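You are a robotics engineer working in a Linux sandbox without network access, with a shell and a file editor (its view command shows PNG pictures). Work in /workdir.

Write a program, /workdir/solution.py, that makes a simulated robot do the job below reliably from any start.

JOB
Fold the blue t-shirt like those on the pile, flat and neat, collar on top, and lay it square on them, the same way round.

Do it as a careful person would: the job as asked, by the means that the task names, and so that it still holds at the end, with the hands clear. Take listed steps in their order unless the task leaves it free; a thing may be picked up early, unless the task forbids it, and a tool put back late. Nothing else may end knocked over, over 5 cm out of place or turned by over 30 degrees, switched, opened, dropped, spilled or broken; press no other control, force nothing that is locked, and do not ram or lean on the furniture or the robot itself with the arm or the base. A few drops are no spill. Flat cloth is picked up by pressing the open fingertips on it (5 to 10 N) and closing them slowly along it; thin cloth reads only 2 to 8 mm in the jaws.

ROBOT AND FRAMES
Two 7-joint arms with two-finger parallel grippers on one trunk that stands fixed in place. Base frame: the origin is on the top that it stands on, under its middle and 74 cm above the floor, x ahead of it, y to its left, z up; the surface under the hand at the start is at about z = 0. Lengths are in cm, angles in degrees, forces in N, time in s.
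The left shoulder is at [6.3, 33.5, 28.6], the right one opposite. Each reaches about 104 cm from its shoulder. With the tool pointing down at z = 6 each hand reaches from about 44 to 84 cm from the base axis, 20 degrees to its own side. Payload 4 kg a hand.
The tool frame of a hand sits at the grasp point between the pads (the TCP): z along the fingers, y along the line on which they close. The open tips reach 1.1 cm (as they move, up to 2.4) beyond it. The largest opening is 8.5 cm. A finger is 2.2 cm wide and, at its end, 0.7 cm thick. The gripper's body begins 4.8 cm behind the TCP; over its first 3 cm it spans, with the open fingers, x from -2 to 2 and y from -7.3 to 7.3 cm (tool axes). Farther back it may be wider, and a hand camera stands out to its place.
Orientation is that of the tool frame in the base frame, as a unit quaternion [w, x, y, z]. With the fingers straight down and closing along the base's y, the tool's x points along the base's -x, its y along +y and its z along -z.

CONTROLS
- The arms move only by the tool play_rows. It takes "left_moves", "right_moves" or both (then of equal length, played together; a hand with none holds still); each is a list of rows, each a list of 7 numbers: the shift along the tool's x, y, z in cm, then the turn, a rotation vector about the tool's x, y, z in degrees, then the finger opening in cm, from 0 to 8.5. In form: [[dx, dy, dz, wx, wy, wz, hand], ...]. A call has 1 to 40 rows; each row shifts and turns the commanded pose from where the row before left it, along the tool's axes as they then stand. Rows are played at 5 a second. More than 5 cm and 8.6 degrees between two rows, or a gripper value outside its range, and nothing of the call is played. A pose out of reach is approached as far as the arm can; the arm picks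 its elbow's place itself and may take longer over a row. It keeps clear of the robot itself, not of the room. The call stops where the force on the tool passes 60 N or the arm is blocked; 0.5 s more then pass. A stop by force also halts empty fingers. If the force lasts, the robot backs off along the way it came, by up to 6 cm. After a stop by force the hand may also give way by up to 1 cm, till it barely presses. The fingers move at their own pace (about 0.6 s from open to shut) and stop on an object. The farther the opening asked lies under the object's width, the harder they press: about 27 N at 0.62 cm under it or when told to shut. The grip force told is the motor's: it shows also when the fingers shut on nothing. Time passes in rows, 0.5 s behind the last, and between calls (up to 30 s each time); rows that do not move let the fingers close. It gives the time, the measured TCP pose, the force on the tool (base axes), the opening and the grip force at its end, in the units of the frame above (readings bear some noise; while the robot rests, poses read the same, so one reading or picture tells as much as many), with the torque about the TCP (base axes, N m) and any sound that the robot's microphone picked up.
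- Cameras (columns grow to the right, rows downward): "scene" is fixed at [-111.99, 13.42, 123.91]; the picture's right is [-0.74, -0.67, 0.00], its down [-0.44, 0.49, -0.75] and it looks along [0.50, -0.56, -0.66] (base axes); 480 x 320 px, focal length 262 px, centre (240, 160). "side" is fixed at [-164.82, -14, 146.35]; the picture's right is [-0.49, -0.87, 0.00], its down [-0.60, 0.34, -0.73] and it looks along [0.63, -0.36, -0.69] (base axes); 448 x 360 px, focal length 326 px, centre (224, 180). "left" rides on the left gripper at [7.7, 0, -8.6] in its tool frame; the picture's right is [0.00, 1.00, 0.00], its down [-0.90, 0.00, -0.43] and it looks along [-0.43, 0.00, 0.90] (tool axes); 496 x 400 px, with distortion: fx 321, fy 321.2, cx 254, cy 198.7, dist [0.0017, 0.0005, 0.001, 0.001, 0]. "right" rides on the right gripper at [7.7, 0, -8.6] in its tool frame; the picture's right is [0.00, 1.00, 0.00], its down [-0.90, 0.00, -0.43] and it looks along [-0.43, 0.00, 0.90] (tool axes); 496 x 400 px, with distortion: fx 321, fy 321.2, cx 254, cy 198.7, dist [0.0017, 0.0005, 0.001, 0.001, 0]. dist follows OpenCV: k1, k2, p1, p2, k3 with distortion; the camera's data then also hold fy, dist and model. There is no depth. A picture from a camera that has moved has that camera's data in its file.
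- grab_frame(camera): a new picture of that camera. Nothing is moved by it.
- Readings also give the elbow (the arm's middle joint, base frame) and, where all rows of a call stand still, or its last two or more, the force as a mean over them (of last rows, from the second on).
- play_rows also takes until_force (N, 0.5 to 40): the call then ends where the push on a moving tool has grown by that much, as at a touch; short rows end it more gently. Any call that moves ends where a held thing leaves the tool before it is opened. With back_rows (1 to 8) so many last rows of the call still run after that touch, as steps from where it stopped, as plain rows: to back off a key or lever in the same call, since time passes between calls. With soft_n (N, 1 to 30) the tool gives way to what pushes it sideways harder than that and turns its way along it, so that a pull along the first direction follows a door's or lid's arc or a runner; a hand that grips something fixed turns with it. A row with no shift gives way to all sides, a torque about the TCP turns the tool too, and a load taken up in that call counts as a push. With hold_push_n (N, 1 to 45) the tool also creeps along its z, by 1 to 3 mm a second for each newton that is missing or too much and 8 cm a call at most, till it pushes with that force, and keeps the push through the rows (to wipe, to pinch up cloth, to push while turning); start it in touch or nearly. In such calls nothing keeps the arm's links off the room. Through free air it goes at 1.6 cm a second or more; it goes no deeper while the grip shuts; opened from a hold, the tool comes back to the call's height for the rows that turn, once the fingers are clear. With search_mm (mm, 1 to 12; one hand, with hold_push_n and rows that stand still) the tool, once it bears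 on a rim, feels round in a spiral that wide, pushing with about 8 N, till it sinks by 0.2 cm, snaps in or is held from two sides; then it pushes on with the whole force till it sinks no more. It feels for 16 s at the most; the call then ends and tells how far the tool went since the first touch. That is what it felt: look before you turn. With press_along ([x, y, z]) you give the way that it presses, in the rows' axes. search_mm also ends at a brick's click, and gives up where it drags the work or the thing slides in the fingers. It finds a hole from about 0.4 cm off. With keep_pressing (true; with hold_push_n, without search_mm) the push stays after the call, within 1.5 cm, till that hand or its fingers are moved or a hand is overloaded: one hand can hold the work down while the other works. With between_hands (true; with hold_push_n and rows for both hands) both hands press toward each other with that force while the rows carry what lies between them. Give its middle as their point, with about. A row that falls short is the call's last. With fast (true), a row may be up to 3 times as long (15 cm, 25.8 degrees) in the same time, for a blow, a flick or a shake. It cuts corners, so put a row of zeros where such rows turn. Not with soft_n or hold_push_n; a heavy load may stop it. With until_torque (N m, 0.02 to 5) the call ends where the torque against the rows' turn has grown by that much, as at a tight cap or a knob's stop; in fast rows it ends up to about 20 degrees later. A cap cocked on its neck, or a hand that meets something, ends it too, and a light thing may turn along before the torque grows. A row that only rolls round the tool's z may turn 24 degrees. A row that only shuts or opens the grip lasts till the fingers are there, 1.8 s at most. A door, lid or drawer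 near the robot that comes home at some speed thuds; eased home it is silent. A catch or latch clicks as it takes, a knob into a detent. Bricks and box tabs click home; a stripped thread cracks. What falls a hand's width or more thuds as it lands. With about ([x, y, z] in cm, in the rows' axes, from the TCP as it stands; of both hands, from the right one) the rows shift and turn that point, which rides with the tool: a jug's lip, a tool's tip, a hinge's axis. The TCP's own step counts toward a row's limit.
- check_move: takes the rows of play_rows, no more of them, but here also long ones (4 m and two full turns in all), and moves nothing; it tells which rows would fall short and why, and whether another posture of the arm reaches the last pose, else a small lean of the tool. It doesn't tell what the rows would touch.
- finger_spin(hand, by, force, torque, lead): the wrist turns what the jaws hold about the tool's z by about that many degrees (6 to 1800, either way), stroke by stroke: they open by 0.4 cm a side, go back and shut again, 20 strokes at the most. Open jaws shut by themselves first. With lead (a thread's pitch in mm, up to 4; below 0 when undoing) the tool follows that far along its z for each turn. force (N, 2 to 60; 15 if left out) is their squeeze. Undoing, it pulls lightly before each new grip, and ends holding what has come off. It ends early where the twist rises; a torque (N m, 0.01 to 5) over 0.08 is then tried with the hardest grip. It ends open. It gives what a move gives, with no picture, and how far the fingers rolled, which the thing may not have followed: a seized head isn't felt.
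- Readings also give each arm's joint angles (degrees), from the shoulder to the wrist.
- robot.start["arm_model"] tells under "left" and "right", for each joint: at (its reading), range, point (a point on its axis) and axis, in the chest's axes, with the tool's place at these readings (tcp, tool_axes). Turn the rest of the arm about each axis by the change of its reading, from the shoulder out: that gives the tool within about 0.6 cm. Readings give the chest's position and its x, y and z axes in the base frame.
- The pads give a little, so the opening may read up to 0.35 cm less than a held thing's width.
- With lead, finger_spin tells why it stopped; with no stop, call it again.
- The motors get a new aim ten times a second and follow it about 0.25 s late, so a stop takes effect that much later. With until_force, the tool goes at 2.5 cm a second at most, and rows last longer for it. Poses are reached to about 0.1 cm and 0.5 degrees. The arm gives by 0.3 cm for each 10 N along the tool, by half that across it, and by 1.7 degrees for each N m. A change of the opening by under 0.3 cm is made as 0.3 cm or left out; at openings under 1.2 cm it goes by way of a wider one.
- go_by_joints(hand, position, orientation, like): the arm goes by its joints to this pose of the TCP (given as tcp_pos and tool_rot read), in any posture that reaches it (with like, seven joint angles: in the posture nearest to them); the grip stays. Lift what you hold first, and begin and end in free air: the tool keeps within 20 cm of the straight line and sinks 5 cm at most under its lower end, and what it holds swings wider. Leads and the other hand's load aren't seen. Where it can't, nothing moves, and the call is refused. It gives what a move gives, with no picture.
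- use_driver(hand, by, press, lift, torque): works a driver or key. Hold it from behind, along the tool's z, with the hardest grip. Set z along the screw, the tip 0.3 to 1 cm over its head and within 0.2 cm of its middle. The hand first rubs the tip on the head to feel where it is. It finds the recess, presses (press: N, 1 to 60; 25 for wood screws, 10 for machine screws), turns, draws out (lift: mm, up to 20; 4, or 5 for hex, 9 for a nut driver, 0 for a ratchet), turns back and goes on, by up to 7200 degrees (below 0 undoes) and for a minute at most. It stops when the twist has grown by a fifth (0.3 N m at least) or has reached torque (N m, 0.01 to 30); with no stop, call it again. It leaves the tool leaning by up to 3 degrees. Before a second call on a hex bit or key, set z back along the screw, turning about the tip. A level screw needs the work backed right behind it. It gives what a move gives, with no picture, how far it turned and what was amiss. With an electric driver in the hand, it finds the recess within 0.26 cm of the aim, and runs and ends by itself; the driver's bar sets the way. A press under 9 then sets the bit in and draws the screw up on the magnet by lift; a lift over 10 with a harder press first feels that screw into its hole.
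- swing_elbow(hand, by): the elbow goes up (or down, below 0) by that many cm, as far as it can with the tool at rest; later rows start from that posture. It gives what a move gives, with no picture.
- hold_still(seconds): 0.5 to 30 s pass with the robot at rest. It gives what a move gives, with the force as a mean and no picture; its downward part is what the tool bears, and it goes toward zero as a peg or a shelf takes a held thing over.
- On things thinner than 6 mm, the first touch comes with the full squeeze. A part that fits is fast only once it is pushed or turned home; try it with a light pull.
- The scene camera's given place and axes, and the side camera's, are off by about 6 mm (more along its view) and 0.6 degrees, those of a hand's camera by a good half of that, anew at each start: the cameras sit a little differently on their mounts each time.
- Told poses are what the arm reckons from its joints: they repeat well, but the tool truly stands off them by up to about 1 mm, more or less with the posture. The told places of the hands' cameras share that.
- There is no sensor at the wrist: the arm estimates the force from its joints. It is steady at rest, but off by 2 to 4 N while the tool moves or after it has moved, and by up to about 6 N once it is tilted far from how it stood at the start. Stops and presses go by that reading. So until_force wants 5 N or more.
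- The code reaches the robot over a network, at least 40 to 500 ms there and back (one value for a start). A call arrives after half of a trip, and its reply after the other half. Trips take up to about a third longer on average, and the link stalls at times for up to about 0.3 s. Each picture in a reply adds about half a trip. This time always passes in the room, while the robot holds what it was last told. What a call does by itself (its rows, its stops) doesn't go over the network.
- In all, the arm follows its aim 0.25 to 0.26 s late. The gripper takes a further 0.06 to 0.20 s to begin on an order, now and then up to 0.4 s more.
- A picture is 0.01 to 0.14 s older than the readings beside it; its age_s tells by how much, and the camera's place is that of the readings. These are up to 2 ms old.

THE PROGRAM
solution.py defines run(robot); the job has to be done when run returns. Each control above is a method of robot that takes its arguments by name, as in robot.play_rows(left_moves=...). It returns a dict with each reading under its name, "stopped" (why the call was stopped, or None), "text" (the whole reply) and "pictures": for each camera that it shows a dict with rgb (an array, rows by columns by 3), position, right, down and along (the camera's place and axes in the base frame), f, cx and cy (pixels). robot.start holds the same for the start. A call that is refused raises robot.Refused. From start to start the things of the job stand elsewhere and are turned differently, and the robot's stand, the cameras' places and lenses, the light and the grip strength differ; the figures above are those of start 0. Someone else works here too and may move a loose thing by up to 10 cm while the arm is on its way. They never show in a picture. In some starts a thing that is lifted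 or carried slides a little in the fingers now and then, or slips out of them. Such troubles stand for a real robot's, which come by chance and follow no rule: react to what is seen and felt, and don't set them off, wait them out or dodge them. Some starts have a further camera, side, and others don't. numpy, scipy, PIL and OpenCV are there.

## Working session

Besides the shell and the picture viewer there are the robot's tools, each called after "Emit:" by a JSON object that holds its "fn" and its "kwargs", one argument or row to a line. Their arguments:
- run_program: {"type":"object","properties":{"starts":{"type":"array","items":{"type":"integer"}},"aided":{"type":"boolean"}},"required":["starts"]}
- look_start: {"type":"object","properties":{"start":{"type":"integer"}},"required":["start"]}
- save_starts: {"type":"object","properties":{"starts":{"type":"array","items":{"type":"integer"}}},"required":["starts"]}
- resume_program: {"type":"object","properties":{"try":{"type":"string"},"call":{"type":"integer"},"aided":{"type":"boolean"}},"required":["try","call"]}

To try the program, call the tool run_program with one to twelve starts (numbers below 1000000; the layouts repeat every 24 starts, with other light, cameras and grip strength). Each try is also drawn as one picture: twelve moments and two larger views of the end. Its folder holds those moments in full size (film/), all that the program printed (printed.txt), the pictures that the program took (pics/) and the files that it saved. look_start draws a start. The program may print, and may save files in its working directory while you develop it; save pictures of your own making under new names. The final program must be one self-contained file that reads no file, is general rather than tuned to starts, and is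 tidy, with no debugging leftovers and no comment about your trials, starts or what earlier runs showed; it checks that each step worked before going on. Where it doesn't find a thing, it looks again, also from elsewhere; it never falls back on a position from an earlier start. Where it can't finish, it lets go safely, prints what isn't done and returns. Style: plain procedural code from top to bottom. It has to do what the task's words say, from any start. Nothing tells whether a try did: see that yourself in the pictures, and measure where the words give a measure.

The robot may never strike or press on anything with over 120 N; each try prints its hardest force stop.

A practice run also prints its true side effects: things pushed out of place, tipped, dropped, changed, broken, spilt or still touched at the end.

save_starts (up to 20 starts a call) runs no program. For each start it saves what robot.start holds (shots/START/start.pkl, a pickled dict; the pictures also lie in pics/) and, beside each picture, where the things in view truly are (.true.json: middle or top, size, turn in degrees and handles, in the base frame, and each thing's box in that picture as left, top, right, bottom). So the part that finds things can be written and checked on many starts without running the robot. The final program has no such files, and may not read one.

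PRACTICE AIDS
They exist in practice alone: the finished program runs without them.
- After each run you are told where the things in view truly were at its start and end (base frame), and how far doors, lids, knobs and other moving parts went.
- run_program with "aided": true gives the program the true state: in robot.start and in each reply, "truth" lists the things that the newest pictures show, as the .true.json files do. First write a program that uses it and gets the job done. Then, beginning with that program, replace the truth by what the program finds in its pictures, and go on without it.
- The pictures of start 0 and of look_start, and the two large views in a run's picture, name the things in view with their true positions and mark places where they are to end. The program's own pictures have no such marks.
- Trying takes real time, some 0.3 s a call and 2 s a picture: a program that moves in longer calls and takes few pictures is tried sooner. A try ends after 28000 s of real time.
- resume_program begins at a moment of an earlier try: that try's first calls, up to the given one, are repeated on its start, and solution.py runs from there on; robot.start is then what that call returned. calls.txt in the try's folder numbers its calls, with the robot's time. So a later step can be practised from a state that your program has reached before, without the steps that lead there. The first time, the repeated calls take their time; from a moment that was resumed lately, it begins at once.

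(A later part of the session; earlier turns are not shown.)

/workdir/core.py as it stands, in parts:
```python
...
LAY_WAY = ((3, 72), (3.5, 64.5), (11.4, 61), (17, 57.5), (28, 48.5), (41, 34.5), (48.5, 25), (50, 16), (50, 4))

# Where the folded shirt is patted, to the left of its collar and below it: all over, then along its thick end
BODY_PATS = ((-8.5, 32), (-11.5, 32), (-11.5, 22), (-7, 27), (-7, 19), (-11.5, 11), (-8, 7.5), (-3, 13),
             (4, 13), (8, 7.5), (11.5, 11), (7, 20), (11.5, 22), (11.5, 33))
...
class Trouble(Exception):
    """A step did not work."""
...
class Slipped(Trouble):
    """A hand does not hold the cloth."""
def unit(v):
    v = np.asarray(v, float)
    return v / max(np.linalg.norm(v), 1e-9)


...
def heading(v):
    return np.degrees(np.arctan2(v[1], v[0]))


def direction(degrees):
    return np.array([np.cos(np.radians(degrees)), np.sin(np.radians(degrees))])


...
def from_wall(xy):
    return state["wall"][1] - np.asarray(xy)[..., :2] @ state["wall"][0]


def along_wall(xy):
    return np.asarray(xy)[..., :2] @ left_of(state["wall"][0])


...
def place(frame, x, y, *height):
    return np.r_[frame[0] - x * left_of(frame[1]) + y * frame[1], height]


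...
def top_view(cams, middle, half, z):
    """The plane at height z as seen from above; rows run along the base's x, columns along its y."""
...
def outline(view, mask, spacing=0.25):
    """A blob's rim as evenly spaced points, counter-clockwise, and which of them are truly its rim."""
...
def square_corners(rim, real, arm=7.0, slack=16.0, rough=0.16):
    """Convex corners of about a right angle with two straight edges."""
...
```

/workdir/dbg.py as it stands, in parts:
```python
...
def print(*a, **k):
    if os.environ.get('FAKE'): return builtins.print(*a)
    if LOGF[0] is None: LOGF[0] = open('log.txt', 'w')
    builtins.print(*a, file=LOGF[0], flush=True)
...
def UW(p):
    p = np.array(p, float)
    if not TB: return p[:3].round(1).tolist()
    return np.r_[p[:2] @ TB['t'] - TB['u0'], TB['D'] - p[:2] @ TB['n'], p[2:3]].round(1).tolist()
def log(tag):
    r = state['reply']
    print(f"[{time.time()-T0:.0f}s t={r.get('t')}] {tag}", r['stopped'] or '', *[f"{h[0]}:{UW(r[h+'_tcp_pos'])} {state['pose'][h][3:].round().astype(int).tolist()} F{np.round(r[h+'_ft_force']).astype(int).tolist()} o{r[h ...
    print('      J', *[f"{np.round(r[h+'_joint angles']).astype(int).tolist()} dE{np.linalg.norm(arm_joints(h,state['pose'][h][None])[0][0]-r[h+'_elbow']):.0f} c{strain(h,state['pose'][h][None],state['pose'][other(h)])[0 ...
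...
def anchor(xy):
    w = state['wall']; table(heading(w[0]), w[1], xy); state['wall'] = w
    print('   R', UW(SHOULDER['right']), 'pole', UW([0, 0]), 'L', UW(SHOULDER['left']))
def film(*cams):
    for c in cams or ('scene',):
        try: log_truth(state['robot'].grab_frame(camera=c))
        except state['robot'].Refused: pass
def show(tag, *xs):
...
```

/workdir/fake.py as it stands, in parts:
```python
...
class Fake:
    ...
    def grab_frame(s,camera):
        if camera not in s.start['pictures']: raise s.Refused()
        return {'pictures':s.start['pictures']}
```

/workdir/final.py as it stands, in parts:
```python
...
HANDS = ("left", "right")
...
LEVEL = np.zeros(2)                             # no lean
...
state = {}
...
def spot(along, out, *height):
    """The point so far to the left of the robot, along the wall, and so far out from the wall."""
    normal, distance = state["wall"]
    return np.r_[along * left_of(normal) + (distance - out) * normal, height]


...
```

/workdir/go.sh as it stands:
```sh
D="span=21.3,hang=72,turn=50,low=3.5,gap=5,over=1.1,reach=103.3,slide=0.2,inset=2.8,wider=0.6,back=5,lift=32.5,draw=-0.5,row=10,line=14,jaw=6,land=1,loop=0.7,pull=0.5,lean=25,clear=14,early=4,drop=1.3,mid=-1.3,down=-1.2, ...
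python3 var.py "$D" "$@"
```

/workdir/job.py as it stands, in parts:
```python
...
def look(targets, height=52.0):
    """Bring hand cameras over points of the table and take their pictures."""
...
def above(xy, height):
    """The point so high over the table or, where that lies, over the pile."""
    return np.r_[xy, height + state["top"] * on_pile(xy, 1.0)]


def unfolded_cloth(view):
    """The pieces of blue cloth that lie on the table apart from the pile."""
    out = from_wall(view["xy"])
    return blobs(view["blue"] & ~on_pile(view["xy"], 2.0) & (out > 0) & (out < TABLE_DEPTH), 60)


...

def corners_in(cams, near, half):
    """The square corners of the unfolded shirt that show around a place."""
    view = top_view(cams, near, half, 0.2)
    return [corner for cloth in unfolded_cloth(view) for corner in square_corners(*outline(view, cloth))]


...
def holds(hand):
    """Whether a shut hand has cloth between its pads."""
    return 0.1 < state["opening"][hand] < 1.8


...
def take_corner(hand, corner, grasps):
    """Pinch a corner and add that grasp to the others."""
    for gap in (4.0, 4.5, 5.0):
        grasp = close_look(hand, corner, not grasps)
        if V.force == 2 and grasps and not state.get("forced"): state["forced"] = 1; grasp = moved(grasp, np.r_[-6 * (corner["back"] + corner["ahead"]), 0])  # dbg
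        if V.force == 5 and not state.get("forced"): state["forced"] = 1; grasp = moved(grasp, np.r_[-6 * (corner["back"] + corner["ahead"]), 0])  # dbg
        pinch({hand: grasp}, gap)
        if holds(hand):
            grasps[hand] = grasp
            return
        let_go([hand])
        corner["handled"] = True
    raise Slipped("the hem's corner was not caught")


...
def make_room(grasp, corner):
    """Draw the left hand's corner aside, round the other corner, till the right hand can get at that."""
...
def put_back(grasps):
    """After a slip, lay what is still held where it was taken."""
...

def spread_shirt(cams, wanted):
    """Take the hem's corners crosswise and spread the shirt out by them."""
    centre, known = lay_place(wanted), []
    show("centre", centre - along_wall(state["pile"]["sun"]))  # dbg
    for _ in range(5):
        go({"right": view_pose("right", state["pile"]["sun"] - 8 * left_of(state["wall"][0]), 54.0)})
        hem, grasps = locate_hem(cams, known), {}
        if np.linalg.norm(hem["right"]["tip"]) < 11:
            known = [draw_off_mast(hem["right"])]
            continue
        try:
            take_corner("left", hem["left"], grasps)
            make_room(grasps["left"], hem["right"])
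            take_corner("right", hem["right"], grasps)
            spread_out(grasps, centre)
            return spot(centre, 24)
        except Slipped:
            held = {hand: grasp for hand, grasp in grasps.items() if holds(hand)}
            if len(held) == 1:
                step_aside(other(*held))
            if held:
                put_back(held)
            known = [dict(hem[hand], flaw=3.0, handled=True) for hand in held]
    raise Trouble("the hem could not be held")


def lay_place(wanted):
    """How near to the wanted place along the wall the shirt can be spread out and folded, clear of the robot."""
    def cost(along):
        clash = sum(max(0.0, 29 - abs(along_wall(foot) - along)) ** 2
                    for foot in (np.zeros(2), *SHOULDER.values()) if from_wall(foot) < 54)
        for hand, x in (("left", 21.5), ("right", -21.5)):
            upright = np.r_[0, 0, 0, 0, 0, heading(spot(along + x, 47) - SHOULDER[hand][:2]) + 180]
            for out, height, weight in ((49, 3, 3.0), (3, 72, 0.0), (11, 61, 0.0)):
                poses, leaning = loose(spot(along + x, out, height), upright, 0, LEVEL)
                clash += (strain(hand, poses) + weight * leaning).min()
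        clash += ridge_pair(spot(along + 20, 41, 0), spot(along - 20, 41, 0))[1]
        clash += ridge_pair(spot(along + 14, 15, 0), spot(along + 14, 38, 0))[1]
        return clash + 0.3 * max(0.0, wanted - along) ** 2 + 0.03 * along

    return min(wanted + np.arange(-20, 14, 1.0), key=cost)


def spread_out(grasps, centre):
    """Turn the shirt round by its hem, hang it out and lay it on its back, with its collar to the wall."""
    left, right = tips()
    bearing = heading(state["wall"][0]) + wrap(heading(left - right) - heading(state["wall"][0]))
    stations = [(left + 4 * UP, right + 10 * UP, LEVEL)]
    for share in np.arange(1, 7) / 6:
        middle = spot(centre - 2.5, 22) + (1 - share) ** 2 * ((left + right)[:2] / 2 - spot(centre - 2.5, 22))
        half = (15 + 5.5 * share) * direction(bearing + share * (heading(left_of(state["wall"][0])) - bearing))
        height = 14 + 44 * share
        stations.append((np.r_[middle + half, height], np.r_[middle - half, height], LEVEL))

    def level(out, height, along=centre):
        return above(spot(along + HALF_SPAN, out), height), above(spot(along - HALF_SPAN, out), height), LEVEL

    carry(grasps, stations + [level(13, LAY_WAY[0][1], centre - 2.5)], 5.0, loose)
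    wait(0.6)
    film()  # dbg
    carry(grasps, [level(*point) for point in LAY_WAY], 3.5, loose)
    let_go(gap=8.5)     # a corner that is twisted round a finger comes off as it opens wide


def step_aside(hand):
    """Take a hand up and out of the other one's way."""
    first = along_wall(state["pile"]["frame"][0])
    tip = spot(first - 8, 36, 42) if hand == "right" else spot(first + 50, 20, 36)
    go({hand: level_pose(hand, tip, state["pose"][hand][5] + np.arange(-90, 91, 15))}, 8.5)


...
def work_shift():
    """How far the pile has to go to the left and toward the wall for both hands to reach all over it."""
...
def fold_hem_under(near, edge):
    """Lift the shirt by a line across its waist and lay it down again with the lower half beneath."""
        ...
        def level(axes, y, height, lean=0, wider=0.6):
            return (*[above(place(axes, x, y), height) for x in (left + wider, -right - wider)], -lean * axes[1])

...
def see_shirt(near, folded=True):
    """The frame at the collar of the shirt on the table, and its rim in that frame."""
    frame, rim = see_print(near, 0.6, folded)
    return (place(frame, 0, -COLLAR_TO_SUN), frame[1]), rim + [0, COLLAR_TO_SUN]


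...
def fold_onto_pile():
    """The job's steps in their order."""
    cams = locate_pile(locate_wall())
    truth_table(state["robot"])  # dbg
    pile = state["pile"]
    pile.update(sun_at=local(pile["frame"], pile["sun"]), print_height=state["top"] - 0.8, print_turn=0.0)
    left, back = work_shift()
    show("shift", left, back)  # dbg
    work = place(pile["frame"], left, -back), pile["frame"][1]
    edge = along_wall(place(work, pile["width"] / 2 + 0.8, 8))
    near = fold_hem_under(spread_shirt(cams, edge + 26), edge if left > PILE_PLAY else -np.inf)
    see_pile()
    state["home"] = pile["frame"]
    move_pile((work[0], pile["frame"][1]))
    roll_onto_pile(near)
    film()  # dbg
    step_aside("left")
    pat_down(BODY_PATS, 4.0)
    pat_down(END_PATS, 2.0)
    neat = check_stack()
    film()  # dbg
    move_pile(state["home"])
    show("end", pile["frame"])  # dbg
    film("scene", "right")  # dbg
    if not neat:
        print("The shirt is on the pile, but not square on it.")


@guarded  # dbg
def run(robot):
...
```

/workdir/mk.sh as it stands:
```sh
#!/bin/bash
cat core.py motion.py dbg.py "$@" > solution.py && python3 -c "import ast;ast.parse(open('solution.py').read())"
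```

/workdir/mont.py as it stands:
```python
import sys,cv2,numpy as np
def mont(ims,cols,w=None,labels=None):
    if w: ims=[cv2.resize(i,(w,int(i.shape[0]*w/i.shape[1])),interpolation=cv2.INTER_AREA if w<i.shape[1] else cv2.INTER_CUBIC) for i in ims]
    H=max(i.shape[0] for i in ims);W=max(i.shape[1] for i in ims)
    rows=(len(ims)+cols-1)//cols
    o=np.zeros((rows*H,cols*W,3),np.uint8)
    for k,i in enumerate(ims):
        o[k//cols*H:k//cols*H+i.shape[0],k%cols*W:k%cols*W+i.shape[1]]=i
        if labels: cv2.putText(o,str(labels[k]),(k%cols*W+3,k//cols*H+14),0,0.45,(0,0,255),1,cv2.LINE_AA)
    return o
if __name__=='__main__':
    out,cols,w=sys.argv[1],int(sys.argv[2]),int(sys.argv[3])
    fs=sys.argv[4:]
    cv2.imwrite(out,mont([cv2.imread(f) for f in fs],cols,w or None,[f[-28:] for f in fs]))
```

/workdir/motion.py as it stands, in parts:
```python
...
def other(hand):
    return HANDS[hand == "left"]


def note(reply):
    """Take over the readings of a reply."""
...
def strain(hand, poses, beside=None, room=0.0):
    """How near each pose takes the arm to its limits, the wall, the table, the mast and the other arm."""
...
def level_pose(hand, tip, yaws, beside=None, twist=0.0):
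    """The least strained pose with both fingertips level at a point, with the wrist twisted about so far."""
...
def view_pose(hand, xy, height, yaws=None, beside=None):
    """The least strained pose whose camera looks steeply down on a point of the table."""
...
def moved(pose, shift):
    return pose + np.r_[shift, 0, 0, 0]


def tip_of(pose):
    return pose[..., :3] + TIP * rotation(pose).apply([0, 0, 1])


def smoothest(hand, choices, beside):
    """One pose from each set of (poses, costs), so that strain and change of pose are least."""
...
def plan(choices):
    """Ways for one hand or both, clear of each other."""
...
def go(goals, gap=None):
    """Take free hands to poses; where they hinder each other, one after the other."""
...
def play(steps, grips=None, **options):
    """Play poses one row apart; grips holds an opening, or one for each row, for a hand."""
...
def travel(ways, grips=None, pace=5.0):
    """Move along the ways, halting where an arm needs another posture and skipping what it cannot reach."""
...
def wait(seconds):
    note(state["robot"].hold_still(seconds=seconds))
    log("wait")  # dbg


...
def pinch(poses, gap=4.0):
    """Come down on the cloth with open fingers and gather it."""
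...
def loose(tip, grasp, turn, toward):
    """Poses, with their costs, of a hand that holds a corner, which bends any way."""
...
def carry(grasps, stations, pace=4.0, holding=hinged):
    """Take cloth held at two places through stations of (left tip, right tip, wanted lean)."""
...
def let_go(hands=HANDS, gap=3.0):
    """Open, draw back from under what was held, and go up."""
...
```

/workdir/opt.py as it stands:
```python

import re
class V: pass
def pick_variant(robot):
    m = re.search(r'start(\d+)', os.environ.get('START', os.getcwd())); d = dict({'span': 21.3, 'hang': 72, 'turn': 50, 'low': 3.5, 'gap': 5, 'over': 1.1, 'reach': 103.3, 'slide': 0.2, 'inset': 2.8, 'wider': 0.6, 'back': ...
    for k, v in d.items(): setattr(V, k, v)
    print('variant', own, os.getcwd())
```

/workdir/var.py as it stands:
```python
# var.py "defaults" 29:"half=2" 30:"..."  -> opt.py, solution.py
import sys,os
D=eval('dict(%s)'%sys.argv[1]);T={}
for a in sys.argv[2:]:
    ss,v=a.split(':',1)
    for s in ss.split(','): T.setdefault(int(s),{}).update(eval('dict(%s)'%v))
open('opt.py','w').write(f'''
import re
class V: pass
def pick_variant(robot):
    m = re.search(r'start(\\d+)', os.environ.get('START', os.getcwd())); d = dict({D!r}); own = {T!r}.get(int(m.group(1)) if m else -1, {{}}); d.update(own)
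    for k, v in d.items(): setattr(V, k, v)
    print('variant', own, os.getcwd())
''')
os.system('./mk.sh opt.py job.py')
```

```bash
cd /workdir && cat > op.py <<'E'
import glob,re,numpy as np
rows=[]
for f in sorted(glob.glob('runs/*/log.txt')):
    if int(f[5:8])<35: continue
    L=[l for l in open(f) if re.match(r'\[\d+s t=',l)]
    seq=[]
    for l in L:
        o=re.findall(r' o(-?[\d.]+)',l)
        if len(o)>=2: seq.append((l.split()[2],float(o[0]),float(o[1])))
    w=[i for i,s in enumerate(seq) if s[0]=='wait']
    if len(w)>=3: rows.append((f[5:-8],seq[w[0]][1],seq[w[1]][1],seq[w[1]][2],seq[w[2]][1],seq[w[2]][2]))
R=np.array([r[1:] for r in rows]);print(len(R))
for j,n in enumerate(['left after pinch','left after room','right after pinch','left hanging','right hanging']):
    print(n,np.sort(R[:,j])[:14].tolist(),np.percentile(R[:,j],[10,50,90]))
for r in rows:
    if min(r[1:])<0.27: print(r)
E
python3 op.py
```

```text
133
left after pinch [0.0, 0.11, 0.16, 0.17, 0.19, 0.2, 0.2, 0.2, 0.2, 0.2, 0.2, 0.2, 0.22, 0.23] [0.23 0.35 0.49]
left after room [0.16, 0.19, 0.2, 0.2, 0.2, 0.2, 0.2, 0.22, 0.23, 0.23, 0.23, 0.23, 0.23, 0.23] [0.23 0.32 0.43]
right after pinch [0.0, 0.0, 0.0, 0.0, 0.0, 0.0, 0.0, 0.0, 0.0, 0.0, 0.0, 0.0, 0.0, 0.0] [0.   0.36 0.55]
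left hanging [0.16, 0.19, 0.19, 0.2, 0.2, 0.2, 0.2, 0.2, 0.2, 0.2, 0.2, 0.2, 0.21, 0.22] [0.222 0.29  0.36 ]
right hanging [0.0, 0.0, 0.0, 0.0, 0.0, 0.0, 0.0, 0.0, 0.19, 0.19, 0.19, 0.19, 0.2, 0.2] [0.2  0.31 0.4 ]
('035_start0', 0.43, 0.23, 0.36, 0.23, 0.32)
('035_start11', 0.32, 0.32, 0.28, 0.28, 0.24)
('035_start15', 0.23, 0.23, 0.35, 0.23, 0.35)
('035_start2', 0.28, 0.28, 0.2, 0.25, 0.2)
('035_start3', 0.35, 0.35, 0.23, 0.32, 0.23)
('035_start6', 0.45, 0.36, 0.76, 0.36, 0.25)
('036_start0', 0.32, 0.32, 0.43, 0.2, 0.4)
('036_start11', 0.28, 0.24, 0.59, 0.21, 0.28)
('036_start15', 0.27, 0.23, 0.55, 0.23, 0.27)
('036_start18', 0.2, 0.2, 0.48, 0.2, 0.4)
('036_start2', 0.28, 0.28, 0.28, 0.28, 0.25)
('036_start3', 0.64, 0.35, 0.43, 0.35, 0.23)
('036_start6', 0.36, 0.36, 0.59, 0.31, 0.2)
('037_start1', 0.23, 0.23, 0.36, 0.23, 0.36)
('037_start10', 0.53, 0.48, 0.24, 0.32, 0.24)
('037_start17', 0.2, 0.2, 0.48, 0.2, 0.24)
('037_start20', 0.43, 0.43, 0.24, 0.41, 0.19)
('037_start22', 0.49, 0.43, 0.49, 0.23, 0.29)
('037_start4', 0.36, 0.28, 0.36, 0.25, 0.31)
('037_start5', 0.49, 0.43, 0.24, 0.24, 0.24)
('037_start8', 0.4, 0.36, 0.28, 0.36, 0.24)
('038_start19', 0.32, 0.28, 0.37, 0.23, 0.32)
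('038_start2', 0.33, 0.28, 0.2, 0.28, 0.2)
('038_start22', 0.29, 0.23, 0.32, 0.23, 0.29)
('038_start5', 0.41, 0.41, 0.32, 0.24, 0.27)
('039_start50', 0.28, 0.28, 0.32, 0.24, 0.28)
('039_start53', 0.29, 0.29, 0.31, 0.23, 0.29)
('039_start57', 0.28, 0.24, 0.24, 0.24, 0.24)
('039_start58', 0.23, 0.23, 0.37, 0.23, 0.32)
('040_start62', 0.52, 0.23, 0.4, 0.23, 0.2)
('040_start63', 0.4, 0.4, 0.29, 0.33, 0.24)
('040_start65', 0.2, 0.2, 0.36, 0.2, 0.36)
('040_start66', 0.31, 0.28, 0.39, 0.25, 0.36)
('040_start70', 0.48, 0.44, 0.55, 0.2, 0.29)
('040_start72', 0.32, 0.32, 0.48, 0.24, 0.4)
('042_start127', 0.11, 0.4, 0.0, 0.36, 0.36)
('042_start73', 0.24, 0.24, 0.44, 0.24, 0.36)
('042_start74', 0.31, 0.29, 0.19, 0.29, 0.19)
('042_start76', 0.65, 0.27, 0.34, 0.23, 0.19)
('042_start77', 0.49, 0.32, 0.32, 0.29, 0.23)
('042_start78', 0.48, 0.44, 0.48, 0.24, 0.4)
('042_start79', 0.17, 0.53, 0.0, 0.45, 0.31)
('042_start83', 0.33, 0.33, 0.27, 0.27, 0.24)
('043_start131', 0.28, 0.24, 0.28, 0.24, 0.24)
('043_start132', 0.32, 0.29, 0.32, 0.23, 0.29)
('043_start134', 0.2, 0.2, 0.53, 0.2, 0.28)
('043_start145', 0.24, 0.24, 0.4, 0.2, 0.32)
('043_start146', 0.27, 0.27, 0.19, 0.23, 0.19)
('043_start148', 0.45, 0.38, 0.8, 0.24, 0.38)
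('043_start151', 0.24, 0.59, 0.0, 0.33, 0.4)
('043_start159', 0.35, 0.35, 0.2, 0.33, 0.2)
('043_start175', 0.2, 0.41, 0.0, 0.41, 0.32)
('044_start154', 0.23, 0.23, 0.4, 0.23, 0.36)
('044_start155', 0.39, 0.39, 0.23, 0.31, 0.23)
('044_start158', 0.47, 0.45, 0.35, 0.25, 0.33)
('044_start161', 0.2, 0.2, 0.2, 0.2, 0.2)
('044_start163', 0.26, 0.23, 0.33, 0.2, 0.33)
('044_start164', 0.36, 0.36, 0.25, 0.36, 0.25)
('045_start169', 0.29, 0.29, 0.41, 0.19, 0.36)
('045_start170', 0.31, 0.28, 0.36, 0.28, 0.25)
('045_start178', 0.19, 0.19, 0.42, 0.19, 0.34)
('045_start185', 0.16, 0.16, 0.2, 0.16, 0.2)
('054_start50010', 0.28, 0.28, 0.0, 0.28, 0.0)
('054_start50019', 0.61, 0.35, 0.0, 0.35, 0.0)
('054_start50025', 0.45, 0.39, 0.0, 0.39, 0.0)
('054_start50028', 0.32, 0.27, 0.0, 0.27, 0.0)
('054_start50041', 0.45, 0.24, 0.45, 0.24, 0.4)
('054_start50047', 0.2, 0.43, 0.0, 0.36, 0.43)
('055_start60001', 0.27, 0.27, 0.0, 0.27, 0.0)
('055_start60004', 0.23, 0.23, 0.0, 0.23, 0.0)
('055_start60010', 0.22, 0.22, 0.0, 0.22, 0.0)
('055_start60019', 0.39, 0.39, 0.0, 0.39, 0.0)
('056_start60025', 0.0, 0.37, 0.0, 0.31, 0.37)
('056_start60034', 0.29, 0.29, 0.0, 0.29, 0.33)
('056_start60043', 0.58, 0.32, 0.0, 0.32, 0.36)
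```

Emit:
{"fn": "resume_program", "kwargs": {
  "try": "069_start62033",
  "call": 16,
  "aided": true
}}

```text
start 62033: the program ran to its end; ended at 29 s after 2 calls; force stops 0; side effects: works tee is still touched; picture: runs/072_start62033/film.png
truly, at the start (base frame, cm): blue t-shirt middle [26.2, -13.7, 3.3], its own corners (two of the hem, then the upper outer ends) [[17.3, -33.6, 0.2], [13.6, 3.1, 0.2], [36.4, -5.6, 0.1], [35.3, -17.9, 0.1]], the middle of its top edge [29.9, -14.0, 7.3], 25% lying open; folded blue t-shirt middle [18.3, -58.6, 2.9], turned -89.0 degrees; folded blue t-shirt middle [20.0, -58.2, 0.9], turned -92.0 degrees
truly, at the end (base frame, cm): blue t-shirt middle [26.2, -14.0, 3.3], its own corners (two of the hem, then the upper outer ends) [[17.3, -31.5, 1.8], [13.6, 3.1, 0.2], [36.4, -5.6, 0.1], [35.3, -17.9, 0.1]], the middle of its top edge [29.9, -14.1, 7.3], 25% lying open; folded blue t-shirt middle [20.0, -58.2, 0.9], turned -92.0 degrees; folded blue t-shirt middle [18.3, -58.6, 2.9], turned -89.0 degrees
t: 28.7
left_tcp_pos: [19.13, -29.56, 2.85]
left_tool_rot: [-0.259, -0.084, 0.962, -0.024]
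left_ft_force: [-0.9, 1.8, 5.9]
left_mean force: [-0.94, 1.7, 5.89]
left_ft_torque: [-0.25, 0.16, 0.22]
left_opening: 0.17
left_grip_force: 23.4
left_joint angles: [67.9, 67.1, 9.0, 52.2, -38.6, 74.6, 121.5]
left_elbow: [21.1, -2.7, 44.8]
right_tcp_pos: [22.3, -64.98, 43.16]
right_tool_rot: [-0.169, -0.13, 0.977, -0.018]
right_ft_force: [0.7, 2.2, 0.5]
right_mean force: [0.68, 2.21, 0.5]
right_ft_torque: [-0.27, 0.08, 0.12]
right_opening: 0.0
right_grip_force: 22.0
right_joint angles: [-11.0, 13.7, 50.8, 75.5, 8.5, 100.8, -102.2]
right_elbow: [16.1, -35.79, 69.3]
chest position: [0.0, 0.01, 28.59]
chest axes: [[1.0, 0.0, 0.0], [0.0, 1.0, 0.0], [0.0, 0.0, 1.0]]
[{'name': 'blue t-shirt', 'centre': [26.2, -14.0, 3.3], 'corners': [[0.7, -15.7, 0.8], [17.4, -32.2, 0.7], [38.4, -14.6, 4.6], [13.6, 3.1, 0.2]], 'top_z': 13.1, 'own_corners': [[17.3, -31.5, 1.8], [13.6, 3.1, 0.2], [36.4, -5.6, 0.1], [35.3, -17.9, 0.1]], 'lies_open': 0.25, 'neck': [29.9, -14.1, 7.3]}]
```

```bash
cd /workdir && for r in 042_start127 042_start79 043_start175 054_start50047 045_start185; do echo == $r; grep -v "^      J" runs/$r/log.txt | awk '/\* corners/{f=1} f{print; n++} n>17{exit}' | grep -E "wait|corner" | cut -c1-220; done; grep -n "def take_corner" -A22 job_042.py job_043.py | cut -c1-150 | head -60
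```

```text
== 042_start127
   * corners [[[20.7, 45.8], 0.51], [[56.3, 51.3], 0.82]]
[78s t=27.5] wait  l:[44.6, 49.0, 2.8] [-19, 11, 150] F[-1, -1, 3] o0.11 r:[-5.1, 45.8, 43.2] [-5, -19, 75] F[1, 0, 1] o0.0
   * corners [[[17.6, 41.6], 0.33], [[45.9, 48.5], 1.92]]
   * corner [0.1, -0.1]
[235s t=46.0] wait  l:[21.1, 42.5, 2.7] [0, 0, 10] F[-1, 1, 5] o0.4 r:[-5.0, 45.9, 43.2] [-5, -19, 75] F[1, -1, 1] o0.0
   * wait 15
== 042_start79
   * corners [[[20.8, 46.2], 0.38], [[57.5, 51.7], 0.83]]
[72s t=28.2] wait  l:[45.9, 49.5, 2.8] [-20, 11, 150] F[0, 0, 3] o0.17 r:[-5.0, 45.6, 43.2] [-5, -19, 75] F[2, 0, 0] o0.0
   * corners [[[18.6, 43.1], 0.5], [[44.9, 52.8], 1.21]]
   * corner [-0.4, 0.4]
[218s t=45.9] wait  l:[23.0, 43.8, 2.7] [0, 0, 10] F[-1, -2, 5] o0.53 r:[-5.1, 45.6, 43.2] [-5, -20, 75] F[2, 0, -1] o0.0
   * wait 15
== 043_start175
   * corners [[[39.0, 64.2], 1.44], [[21.4, 46.3], 0.0], [[57.6, 51.9], 1.02]]
[68s t=26.8] wait  l:[45.9, 49.5, 2.8] [-19, 11, 150] F[0, 0, 4] o0.2 r:[-4.9, 46.3, 43.2] [-5, -20, 75] F[-1, -2, -2] o0.0
   * corners [[[19.1, 43.3], 0.44], [[46.5, 49.6], 3.0]]
   * corner [1.0, -0.2]
[247s t=43.2] wait  l:[22.1, 43.5, 2.7] [0, 0, 10] F[-2, 0, 2] o0.41 r:[-4.9, 46.4, 43.2] [-5, -20, 75] F[-1, -1, -2] o0.0
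   * wait 15
== 054_start50047
   * corners [[[21.3, 46.1], 0.54], [[57.3, 51.6], 0.87]]
[92s t=29.3] wait  l:[45.6, 49.3, 2.8] [-20, 11, 150] F[2, 0, 7] o0.2 r:[-5.0, 46.1, 43.2] [-5, -19, 75] F[0, 0, 0] o0.0
   * corners [[[18.4, 41.8], 0.4], [[46.2, 49.4], 3.0]]
   * corner [0.1, -0.0]
[240s t=47.8] wait  l:[22.0, 42.8, 2.7] [0, 0, 10] F[1, 1, 2] o0.43 r:[-5.1, 46.0, 43.2] [-5, -20, 75] F[0, 1, 0] o0.0
   * wait 15
== 045_start185
   * corners [[[25.2, 47.4], 0.38], [[61.4, 51.2], 0.34], [[43.6, 64.4], 1.43]]
   * corner [0.2, -0.5]
[60s t=32.0] wait  l:[28.7, 45.9, 2.7] [-30, 0, 0] F[-1, 2, 9] o0.16 r:[-6.5, 42.2, 43.2] [-20, -5, 15] F[1, 0, 1] o0.0
   * wait 15
   * corner [-0.7, -0.4]
[197s t=44.4] wait  l:[37.2, 38.8, 14.0] [-30, -30, 15] F[1, -2, 2] o0.16 r:[57.2, 51.4, 2.7] [2, -2, 140] F[1, 0, 6] o0.2
[348s t=56.9] wait  l:[76.5, 14.5, 73.3] [45, -30, 171] F[0, -4, -3] o0.16 r:[32.4, 14.5, 73.5] [45, 15, 311] F[1, 1, -2] o0.2
job_042.py:104:def take_corner(hand, corner, grasps):
job_042.py-105-    """Look at a corner again from close by, pinch it and add that grasp to the others."""
job_042.py-106-    beside = state["pose"][other(hand)]
job_042.py-107-    grasp = corner_grasp(hand, corner, beside)
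job_042.py-108-    go({hand: view_pose(hand, inside(corner), 26.0, [grasp[5]], beside)}, 8.5)
job_042.py-109-    shifts = [seen["tip"] - corner["tip"] for seen in corners_in([picture(hand)], corner["tip"], 25)]
job_042.py-110-    shift = min(shifts, key=np.linalg.norm, default=np.full(2, 99.0))
job_042.py-111-    show("corner", shift.round(1).tolist())  # dbg
job_042.py-112-    if np.linalg.norm(shift) > 3:
job_042.py-113-        if not grasps:
job_042.py-114-            raise Slipped("the hem's corner is no longer there")
job_042.py-115-        shift = LEVEL
job_042.py-116-    for gap in (4.0, 5.0):
job_042.py-117-        pinch({hand: moved(grasp, np.r_[shift, 0])}, gap)
job_042.py-118-        if holds(hand):
job_042.py-119-            grasps[hand] = grasp
job_042.py-120-            return
job_042.py-121-        let_go([hand])
job_042.py-122-    raise Slipped("the hem's corner was not caught")
job_042.py-123-
job_042.py-124-
job_042.py-125-def draw_off_mast(corner):
job_042.py-126-    """Drag a corner away from the mast, by a pinch well inside it."""
--
job_043.py:104:def take_corner(hand, corner, grasps):
job_043.py-105-    """Look at a corner again from close by, pinch it and add that grasp to the others."""
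job_043.py-106-    beside = state["pose"][other(hand)]
job_043.py-107-    grasp = corner_grasp(hand, corner, beside)
job_043.py-108-    go({hand: view_pose(hand, inside(corner), 26.0, [grasp[5]], beside)}, 8.5)
job_043.py-109-    shifts = [seen["tip"] - corner["tip"] for seen in corners_in([picture(hand)], corner["tip"], 25)]
job_043.py-110-    shift = min(shifts, key=np.linalg.norm, default=np.full(2, 99.0))
job_043.py-111-    show("corner", shift.round(1).tolist())  # dbg
job_043.py-112-    if np.linalg.norm(shift) > 3:
job_043.py-113-        if not grasps:
job_043.py-114-            raise Slipped("the hem's corner is no longer there")
job_043.py-115-        shift = LEVEL
job_043.py-116-    for gap in (4.0, 5.0):
job_043.py-117-        pinch({hand: moved(grasp, np.r_[shift, 0])}, gap)
job_043.py-118-        if holds(hand):
job_043.py-119-            grasps[hand] = grasp
job_043.py-120-            return
job_043.py-121-        let_go([hand])
job_043.py-122-    raise Slipped("the hem's corner was not caught")
job_043.py-123-
job_043.py-124-
job_043.py-125-def draw_off_mast(corner):
job_043.py-126-    """Drag a corner away from the mast, by a pinch well inside it, and tell where it then lies."""
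```

```bash
cd /workdir && cat > e_slip.py <<'E'

def setup(robot):
    state.update(robot=robot, pose={}, opening={}, white={}, grip={hand: 0.0 for hand in HANDS}, home=None)
    note(robot.start)
    state['wall'] = (np.array([1.0, 0]), 65.0)
    anchor(np.array([18.3, -58.6]))
    state['top'] = 3.9
    state['pile'] = {'frame': (np.array([36.3, -58.3]), np.array([-1.0, 0.0])), 'width': 27.4, 'length': 35.43,
                     'sun': np.array([18.0, -58.6]), 'sun_at': np.array([-0.065, 19.17]), 'print_height': 3.1, 'print_turn': 0.0}

def lead(hand, points, yaw, pace=5.0):
    tip, choices = tip_of(state["pose"][hand]), []
    for point in points:
        for p in np.linspace(tip, point, int(np.linalg.norm(point - tip) / 10) + 2)[1:]:
            choices.append(loose(p, np.r_[0, 0, 0, 0, 0, yaw], 0, LEVEL))
        tip = point
    travel(plan({hand: choices}), None, pace)

@guarded
def run(robot):
    setup(robot)
    centre = -8
    go({'left': level_pose('left', spot(centre + 45, 25, 40), state['pose']['left'][5] + np.arange(-90, 91, 15))}, 8.5)
    for k, yaw in enumerate((300, 180, 60, 240)):
        step_aside('left') if k else None
        lead('right', [spot(centre + 20, 22, 50), spot(centre + 22, 22, 72)], yaw)
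        wait(0.6); film()
        lead('right', [spot(centre + 20, 20, 60), spot(centre, 18, 45), spot(centre - 25, 16, 20), spot(centre - 32, 16, 5), spot(centre - 26, 40, 4)], yaw)
        cam = look({'left': spot(centre + 8, 28)}, 50)
        film('left')
        show('corners', [(c['tip'], c['flaw']) for c in corners_in(cam, spot(centre + 8, 28), 45)])
E
python3 - <<'E'
import re
s=open('/workdir/job.py').read()
s=s[:s.index('@guarded')]
open('/workdir/job_norun.py','w').write(s)
E
bash go.sh; ./mk.sh opt.py job_norun.py e_slip.py
```

```text
(no output)
```

Emit:
{"fn": "resume_program", "kwargs": {
  "try": "069_start62033",
  "call": 22,
  "aided": true
}}

```text
start 62033: the program ran to its end; ended at 77 s after 13 calls; force stops 0; side effects: works tee is still touched; picture: runs/073_start62033/film.png
truly, at the start (base frame, cm): blue t-shirt middle [26.2, -13.7, 3.3], its own corners (two of the hem, then the upper outer ends) [[17.3, -33.6, 0.2], [13.6, 3.1, 0.2], [36.4, -5.6, 0.1], [35.3, -17.9, 0.1]], the middle of its top edge [29.9, -14.0, 7.3], 25% lying open; folded blue t-shirt middle [18.3, -58.6, 2.9], turned -89.0 degrees; folded blue t-shirt middle [20.0, -58.2, 0.9], turned -92.0 degrees
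truly, at the end (base frame, cm): blue t-shirt middle [43.3, 9.8, 12.3], its own corners (two of the hem, then the upper outer ends) [[34.7, 2.8, 7.5], [39.6, 12.9, 49.1], [43.3, 12.3, 4.8], [36.6, 9.6, 0.1]], the middle of its top edge [40.6, 21.2, 0.3], 11% lying open
EXC Refused('row 1 steps farther than a row can; nothing moved')
```

```bash
cd /workdir; grep -v "^      J" runs/073_start62033/log.txt | cut -c1-230; python3 - <<E
from util import *
import glob
fs=sorted(glob.glob('runs/073_start62033/pics/*.png'))
ims=[]
for f in fs:
    im=cv2.imread(f)
    if 'scene' in f: im=cv2.resize(im[0:140,230:400],None,fx=3,fy=3,interpolation=cv2.INTER_CUBIC)
    ims.append(im)
cv2.imwrite('v/b.png',mont(ims,4,None,[f.split('/')[-1] for f in fs]))
E
```

```text
   R [25.6, 59.0, 28.6] pole [58.6, 65.0] L [91.6, 59.0, 28.6]
[50s t=48.5] play  l:[95.6, 25.0, 42.4] [0, 0, 188] F[-1, 1, 1] o8.53 r:[48.9, 45.8, 36.3] [0, 15, 218] F[-2, 2, -2] o0.36
[71s t=52.5] play  l:[95.6, 24.9, 42.4] [0, 0, 188] F[-1, 0, 1] o8.53 r:[70.5, 22.5, 73.2] [15, 60, 300] F[-2, 0, -3] o0.32
[76s t=53.7] wait  l:[95.6, 24.9, 42.4] [0, 0, 188] F[-1, 0, 1] o8.53 r:[70.6, 22.4, 73.2] [15, 60, 300] F[-4, -1, -1] o0.32
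   own [[84.9, 15.2, 29.8], [70.0, 21.8, 69.4], [80.8, 27.2, 20.3], [68.1, 28.5, 0.1]] neck [81.4, 26.6, 5.9] open 0.09 top 73.0
[115s t=61.4] play  l:[95.6, 24.9, 42.4] [0, 0, 188] F[-1, 0, 1] o8.53 r:[24.8, 39.0, 5.8] [-30, 0, 300] F[0, 2, 1] o0.27
[130s t=64.5] play  l:[57.2, 33.7, 39.2] [19, 5, 195] F[0, -1, 1] o8.53 r:[24.8, 39.0, 5.8] [-30, 0, 300] F[0, 2, 1] o0.27
   cam 1
   own [[41.4, 12.6, 0.2], [21.3, 39.7, 4.7], [67.8, 22.9, 6.5], [68.2, 28.4, 0.1]] neck [79.4, 24.4, 0.2] open 0.29 top 7.8
   slab [0.0, 46.7, 2.9] 1.0
   * corners []
[145s t=67.7] play  l:[50.4, 20.3, 38.3] [4, -4, 135] F[0, -2, 1] o8.53 r:[24.8, 39.0, 5.8] [-30, 0, 300] F[-1, 2, 1] o0.27
   plan right [0, 0, 0, 0, 0, 1, 14, 26, 34, 19] worst [69.8, 21.1, 65.0] [-30.  75. 195.]
[174s t=73.5] play  l:[50.4, 20.3, 38.3] [4, -4, 135] F[0, -2, 1] o8.53 r:[64.6, 26.0, 45.9] [56, 38, 195] F[0, 2, -4] o0.27
[186s t=75.9] play  l:[50.4, 20.3, 38.3] [4, -4, 135] F[0, -2, 1] o8.53 r:[68.8, 23.4, 50.6] [45, 60, 195] F[-3, 2, -2] o0.27
[190s t=77.0] play  l:[50.4, 20.3, 38.3] [4, -4, 135] F[0, -2, 1] o8.53 r:[68.8, 23.3, 50.8] [43, 60, 195] F[-3, 1, -2] o0.27 right hand out of reach, approached as far as the arm can: row 1 (row 1: the arm would meet the other ar
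Traceback (most recent call last):
  File "solution.py", line 855, in g
    try: f(robot)
         ~^^^^^^^
  File "solution.py", line 1529, in run
    lead('right', [spot(centre + 20, 22, 50), spot(centre + 22, 22, 72)], yaw)
    ~~~~^^^^^^^^^^^^^^^^^^^^^^^^^^^^^^^^^^^^^^^^^^^^^^^^^^^^^^^^^^^^^^^^^^^^^^
  File "solution.py", line 1520, in lead
    travel(plan({hand: choices}), None, pace)
    ~~~~~~^^^^^^^^^^^^^^^^^^^^^^^^^^^^^^^^^^^
  File "solution.py", line 703, in travel
    play({hand: poses[:count] for hand, poses in steps.items()}, grips)
    ~~~~^^^^^^^^^^^^^^^^^^^^^^^^^^^^^^^^^^^^^^^^^^^^^^^^^^^^^^^^^^^^^^^
  File "solution.py", line 685, in play
    reply = note(state["robot"].play_rows(**moves, **(options or {"fast": True})))
                 ~~~~~~~~~~~~~~~~~~~~~~~~^^^^^^^^^^^^^^^^^^^^^^^^^^^^^^^^^^^^^^^^
Refused: row 1 steps farther than a row can; nothing moved
```

View /workdir/v/b.png

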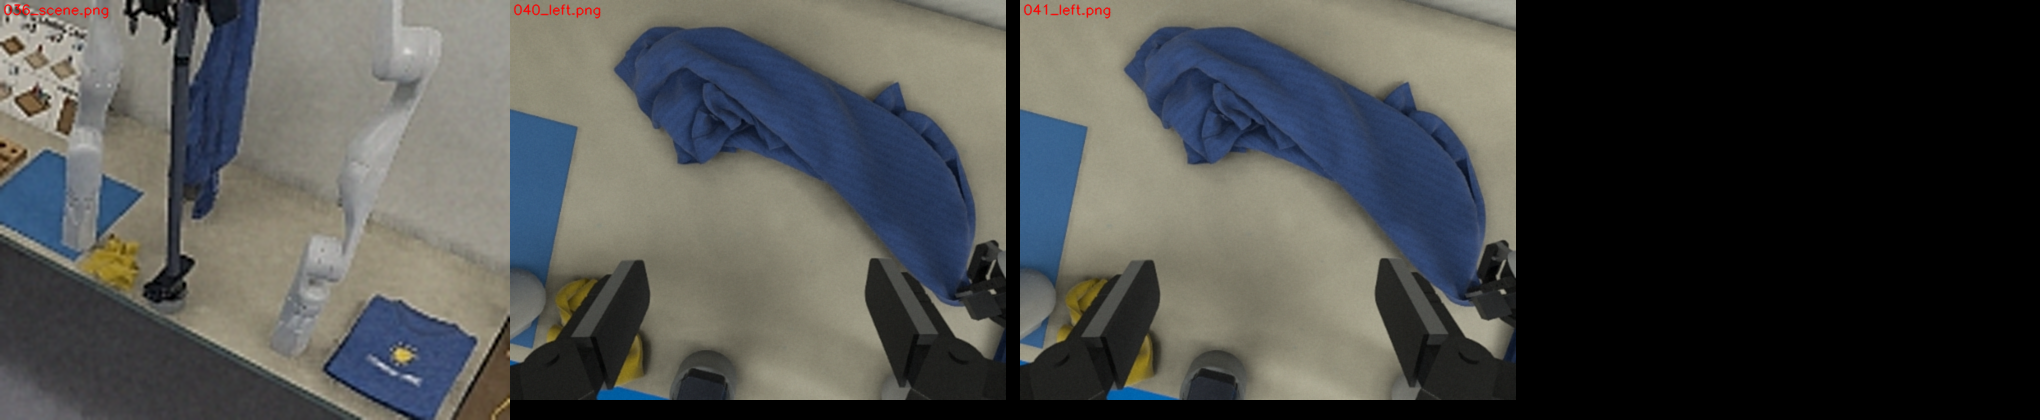

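```bash
cd /workdir && python3 - <<'E'
s=open('core.py').read()
s=s.replace('''
# Where the folded shirt is patted''','''
# The way of a hand that alone holds the shirt: to its own side, from the wall and up
TRAIL_WAY = ((-12, 22, 50), (-18, 18, 70), (-18, 16, 60), (0, 14, 45), (20, 13, 22), (27, 13, 5), (21, 44, 4))

# Where the folded shirt is patted''')
open('core.py','w').write(s)
s=open('job.py').read()
s=s.replace('''def spread_shirt(cams, wanted):''','''def trail_out(hand, yaw, centre):
    """Hang the shirt from one corner, lay it out along the wall and sweep it sideways, so that its flaps trail."""
    side, free = 1 if hand == "left" else -1, other(hand)
    way = [tip_of(state["pose"][hand])]
    for along, out, height in TRAIL_WAY:
        way += list(np.linspace(way[-1], above(spot(centre + side * along, out), height), 4)[1:])
    choices = [loose(tip, np.r_[tip, 0, 0, yaw], 0, LEVEL) for tip in way[1:]]
    top = smoothest(hand, choices, [None] * len(choices))[5]
    yaws = state["pose"][free][5] + np.arange(-90, 91, 15)
    rests = np.array([level_pose(free, spot(centre - side * along, out, 45), yaws, top)
                      for along in (35, 45, 60, 80) for out in (20, 35, 50)])
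    go({free: rests[(strain(free, rests, top, 6.0) + 0.1 * np.arange(len(rests))).argmin()]}, 8.5)
    travel(plan({hand: choices}))


def regain_corner(hand, grasps, centre):
    """With one hem corner still in this hand, bring the other one to light and pinch it again."""
    free, side = other(hand), 1 if hand == "left" else -1
    hem = heading(side * (grasps["right"] - grasps["left"])[:2])
    facing = grasps[hand][5] + (heading(state["wall"][0]) - hem + 90) % 360 - 90      # the hem hangs toward the wall
    for twist in (-30, 20, -80):
        trail_out(hand, facing + side * twist, centre)
        held = tip_of(state["pose"][hand])[:2]
        cam = look({free: spot(centre, 24)}, 50.0)
        film(free)  # dbg
        flaps = [flap for flap in corners_in(cam, held, 55, 3.0, 55.0) if 20 < np.linalg.norm(flap["tip"] - held) < 50]
        show("flaps", [(f["tip"], np.linalg.norm(f["tip"] - held), np.degrees(np.arccos(f["back"] @ f["ahead"])), f["flaw"]) for f in flaps], "held", held, "yaw", facing + side * twist)  # dbg
        flaps = by_truth(flaps, held)  # dbg
        if flaps:
            flap = max(flaps, key=lambda flap: flap["back"] @ flap["ahead"])
            inward = unit(flap["back"] + flap["ahead"])
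            grasp = level_pose(free, np.r_[flap["tip"] + 3.2 * inward, 0],
                               heading(inward) + np.arange(-360, 541, 180), state["pose"][hand])
            go({free: moved(grasp, [0, 0, 9])}, 4.0)
            pinch({free: grasp})
            if holds(free):
                return dict(state["pose"])
            let_go([free])
    raise Trouble("the hem's corner that slipped was not found again")


def spread_shirt(cams, wanted):''')
s=s.replace('''def corners_in(cams, near, half):
    """The square corners of the unfolded shirt that show around a place."""
    view = top_view(cams, near, half, 0.2)
    return [corner for cloth in unfolded_cloth(view) for corner in square_corners(*outline(view, cloth))]''','''def corners_in(cams, near, half, *shape):
    """The square corners of the unfolded shirt that show around a place."""
    view = top_view(cams, near, half, 0.2)
    return [corner for cloth in unfolded_cloth(view) for corner in square_corners(*outline(view, cloth), *shape)]''')
old=s[s.index('''        try:
            take_corner("left", hem["left"], grasps)'''):s.index('def lay_place')]
new='''        try:
            take_corner("left", hem["left"], grasps)
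            make_room(grasps["left"], hem["right"])
            take_corner("right", hem["right"], grasps)
            break
        except Slipped:
            held = {hand: grasp for hand, grasp in grasps.items() if holds(hand)}
            if held:
                step_aside("right")
                put_back(held)
            known = [dict(hem[hand], flaw=3.0, handled=True) for hand in held]
    else:
        raise Trouble("the hem could not be held")
    for _ in range(4):
        try:
            spread_out(grasps, centre)
            return spot(centre, 24)
        except Slipped:
            if not any(map(holds, HANDS)):
                break
            grasps = regain_corner(max(HANDS, key=holds), grasps, centre)
    raise Trouble("the hem slipped out of the fingers")


'''
s=s.replace(old,new)
s=s.replace('''    carry(grasps, stations + [level(13''','''    if V.lose and not state.get("lost"): state["lost"] = 1; carry(grasps, (stations + [level(13, LAY_WAY[0][1], centre - 2.5)] + [level(*point) for point in LAY_WAY])[:V.lose[1]], 5.0, loose); play({V.lose[0]: [moved(state["pose"][V.lose[0]], [0, 0, z]) for z in (0.2, 0.4, 0.6, 0.8, 1)]}, {V.lose[0]: 8.5}); raise Slipped("forced")  # dbg
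    carry(grasps, stations + [level(13''')
s=s.replace('''    near = fold_hem_under(spread_shirt(''','''    if V.stop: near = spread_shirt(cams, edge + 26); show("shirt", see_shirt(near, False)[0]); film(); return  # dbg
    near = fold_hem_under(spread_shirt(''')
open('job.py','w').write(s)
open('dbg.py','a').write('''

def by_truth(flaps, held):
    if not V.cheat: return flaps
    tr = [t for t in state['robot'].grab_frame(camera='scene').get('truth', []) if t['name'] == 'blue t-shirt']
    if not tr: return flaps
    L = max(np.array(tr[0]['own_corners'])[:2], key=lambda c: np.linalg.norm(c[:2] - held))
    print('   true lost', UW(L), L.tolist())
    return [f for f in flaps if np.linalg.norm(f['tip'] - L[:2]) < 3.5]
''')
g=open('go.sh').read().replace('force=0,','force=0,lose=None,stop=0,cheat=0,');open('go.sh','w').write(g)
E
bash go.sh; cat > tr.py <<'E'
import pickle,sys
src=open('core.py').read()+open('motion.py').read()+open('job.py').read()
exec('\n'.join(l for l in src.split('\n') if not l.endswith('# dbg')))
LAY=pickle.load(open('layouts.pkl','rb'))
def travel(ways,g=None,p=0):
    for h,w in ways.items():
        c=[strain(h,q[None],state['pose'][other(h)])[0] for q in w]
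        out.append('max %.0f@%d yaw %.0f..%.0f'%(max(c),np.argmax(c),w[5][5],w[-1][5]));state['pose'][h]=w[-1]
def go(goals,gap=None):
    for h,p in goals.items():
        state['pose'][h]=p;t=tip_of(p);out.append('rest %.0f,%.0f c%.0f'%(along_wall(t)-centre,from_wall(t),strain(h,p[None])[0]))
for L in (0,1,2,5,7,9,10,13,17,19):
    a=45 if LAY[L]['a']>20 else 0;state['wall']=(direction(a),45 if a else 65)
    c=np.array(LAY[L]['pile']['centre'][:2]);state['top']=3.9
    state['pile']={'frame':(c+18*direction(a),-direction(a)),'width':27.5,'length':35.5}
    left,back=work_shift();work=place(state['pile']['frame'],left,-back),state['pile']['frame'][1]
    centre=lay_place(along_wall(place(work,14.5,8))+26)
    for hand in HANDS:
        out=[]
        state['pose']={'left':level_pose('left',spot(centre+15,25,45),np.arange(90,250,15)),'right':level_pose('right',spot(centre-15,25,45),np.arange(200,330,15))}
        try: trail_out(hand,state['pose'][hand][5],centre)
        except Trouble as e: out.append(str(e))
        v=view_pose(other(hand),spot(centre,24),50,None,state['pose'][hand])
        print(L,a,'centre %.0f pile %.0f'%(centre,along_wall(c)-centre),hand,out,'view c%.0f'%strain(other(hand),v[None],state['pose'][hand])[0],flush=True)
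E
python3 tr.py
```

```text
0 45 centre -34 pile -44 left ['rest -35,35 c0', 'max 1@5 yaw 120..120'] view c0
0 45 centre -34 pile -44 right ['rest 35,20 c0', 'max 0@9 yaw 200..200'] view c0
1 0 centre -2 pile -56 left ['rest -35,20 c0', 'max 0@18 yaw 150..150'] view c0
1 0 centre -2 pile -56 right ['rest 35,20 c0', 'max 0@6 yaw 200..200'] view c0
2 45 centre -34 pile -49 left ['rest -35,35 c0', 'max 1@5 yaw 120..120'] view c0
2 45 centre -34 pile -49 right ['rest 45,50 c0', 'max 0@9 yaw 200..200'] view c0
5 45 centre -35 pile -48 left ['rest -35,35 c0', 'max 1@5 yaw 120..120'] view c0
5 45 centre -35 pile -48 right ['rest 35,20 c0', 'max 0@9 yaw 200..200'] view c0
7 45 centre -32 pile -26 left ['rest -35,35 c0', 'max 0@7 yaw 120..120'] view c0
7 45 centre -32 pile -26 right ['rest 45,50 c0', 'max 0@9 yaw 200..200'] view c0
9 45 centre -34 pile -50 left ['rest -35,35 c0', 'max 1@5 yaw 120..120'] view c0
9 45 centre -34 pile -50 right ['rest 45,50 c0', 'max 0@9 yaw 200..200'] view c0
10 0 centre -2 pile -57 left ['rest -35,20 c0', 'max 0@18 yaw 150..150'] view c0
10 0 centre -2 pile -57 right ['rest 35,20 c0', 'max 0@6 yaw 200..200'] view c0
13 45 centre -35 pile -44 left ['rest -35,35 c0', 'max 1@5 yaw 120..120'] view c0
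13 45 centre -35 pile -44 right ['rest 35,20 c0', 'max 0@9 yaw 200..200'] view c0
17 0 centre -2 pile -57 left ['rest -35,20 c0', 'max 0@18 yaw 150..150'] view c0
17 0 centre -2 pile -57 right ['rest 35,20 c0', 'max 0@6 yaw 200..200'] view c0
19 45 centre -34 pile -44 left ['rest -35,35 c0', 'max 1@5 yaw 120..120'] view c0
19 45 centre -34 pile -44 right ['rest 45,50 c0', 'max 0@9 yaw 200..200'] view c0
```

```bash
cd /workdir && python3 - <<'E'
s=open('job.py').read()
s=s.replace("for along in (35, 45, 60, 80) for out in (20, 35, 50)])","for along in (40, 48) for out in (25, 38, 50)])")
s=s.replace('''    """Pinch a corner and add that grasp to the others."""
    for gap in (4.0, 4.5, 5.0):''','''    """Pinch a corner, once more if too little of it is caught, and add that grasp to the others."""
    for gap, least in ((4.0, 0.18), (4.5, 0.0), (5.0, 0.0)):
        if V.force == 6 and gap == 4 and hand == "left" or V.force == 7 and gap == 4 and hand == "right": least = 9  # dbg''')
s=s.replace('''        if holds(hand):
            grasps[hand] = grasp
            return''','''        if holds(hand) and state["opening"][hand] > least:
            grasps[hand] = grasp
            return''')
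open('job.py','w').write(s)
E
bash go.sh "70008,70009,70010,70011,70015,70017,70018,70021,70025,70027,70028,70030:stop=1,cheat=1" "70008,70009:lose=('left',4)" "70010,70011:lose=('right',4)" "70015,70018:lose=('left',8)" "70017,70025:lose=('right',8)" "70021:lose=('left',3)" "70028:lose=('right',2)" "70027:force=6" "70030:force=7"
```

```text
(no output)
```

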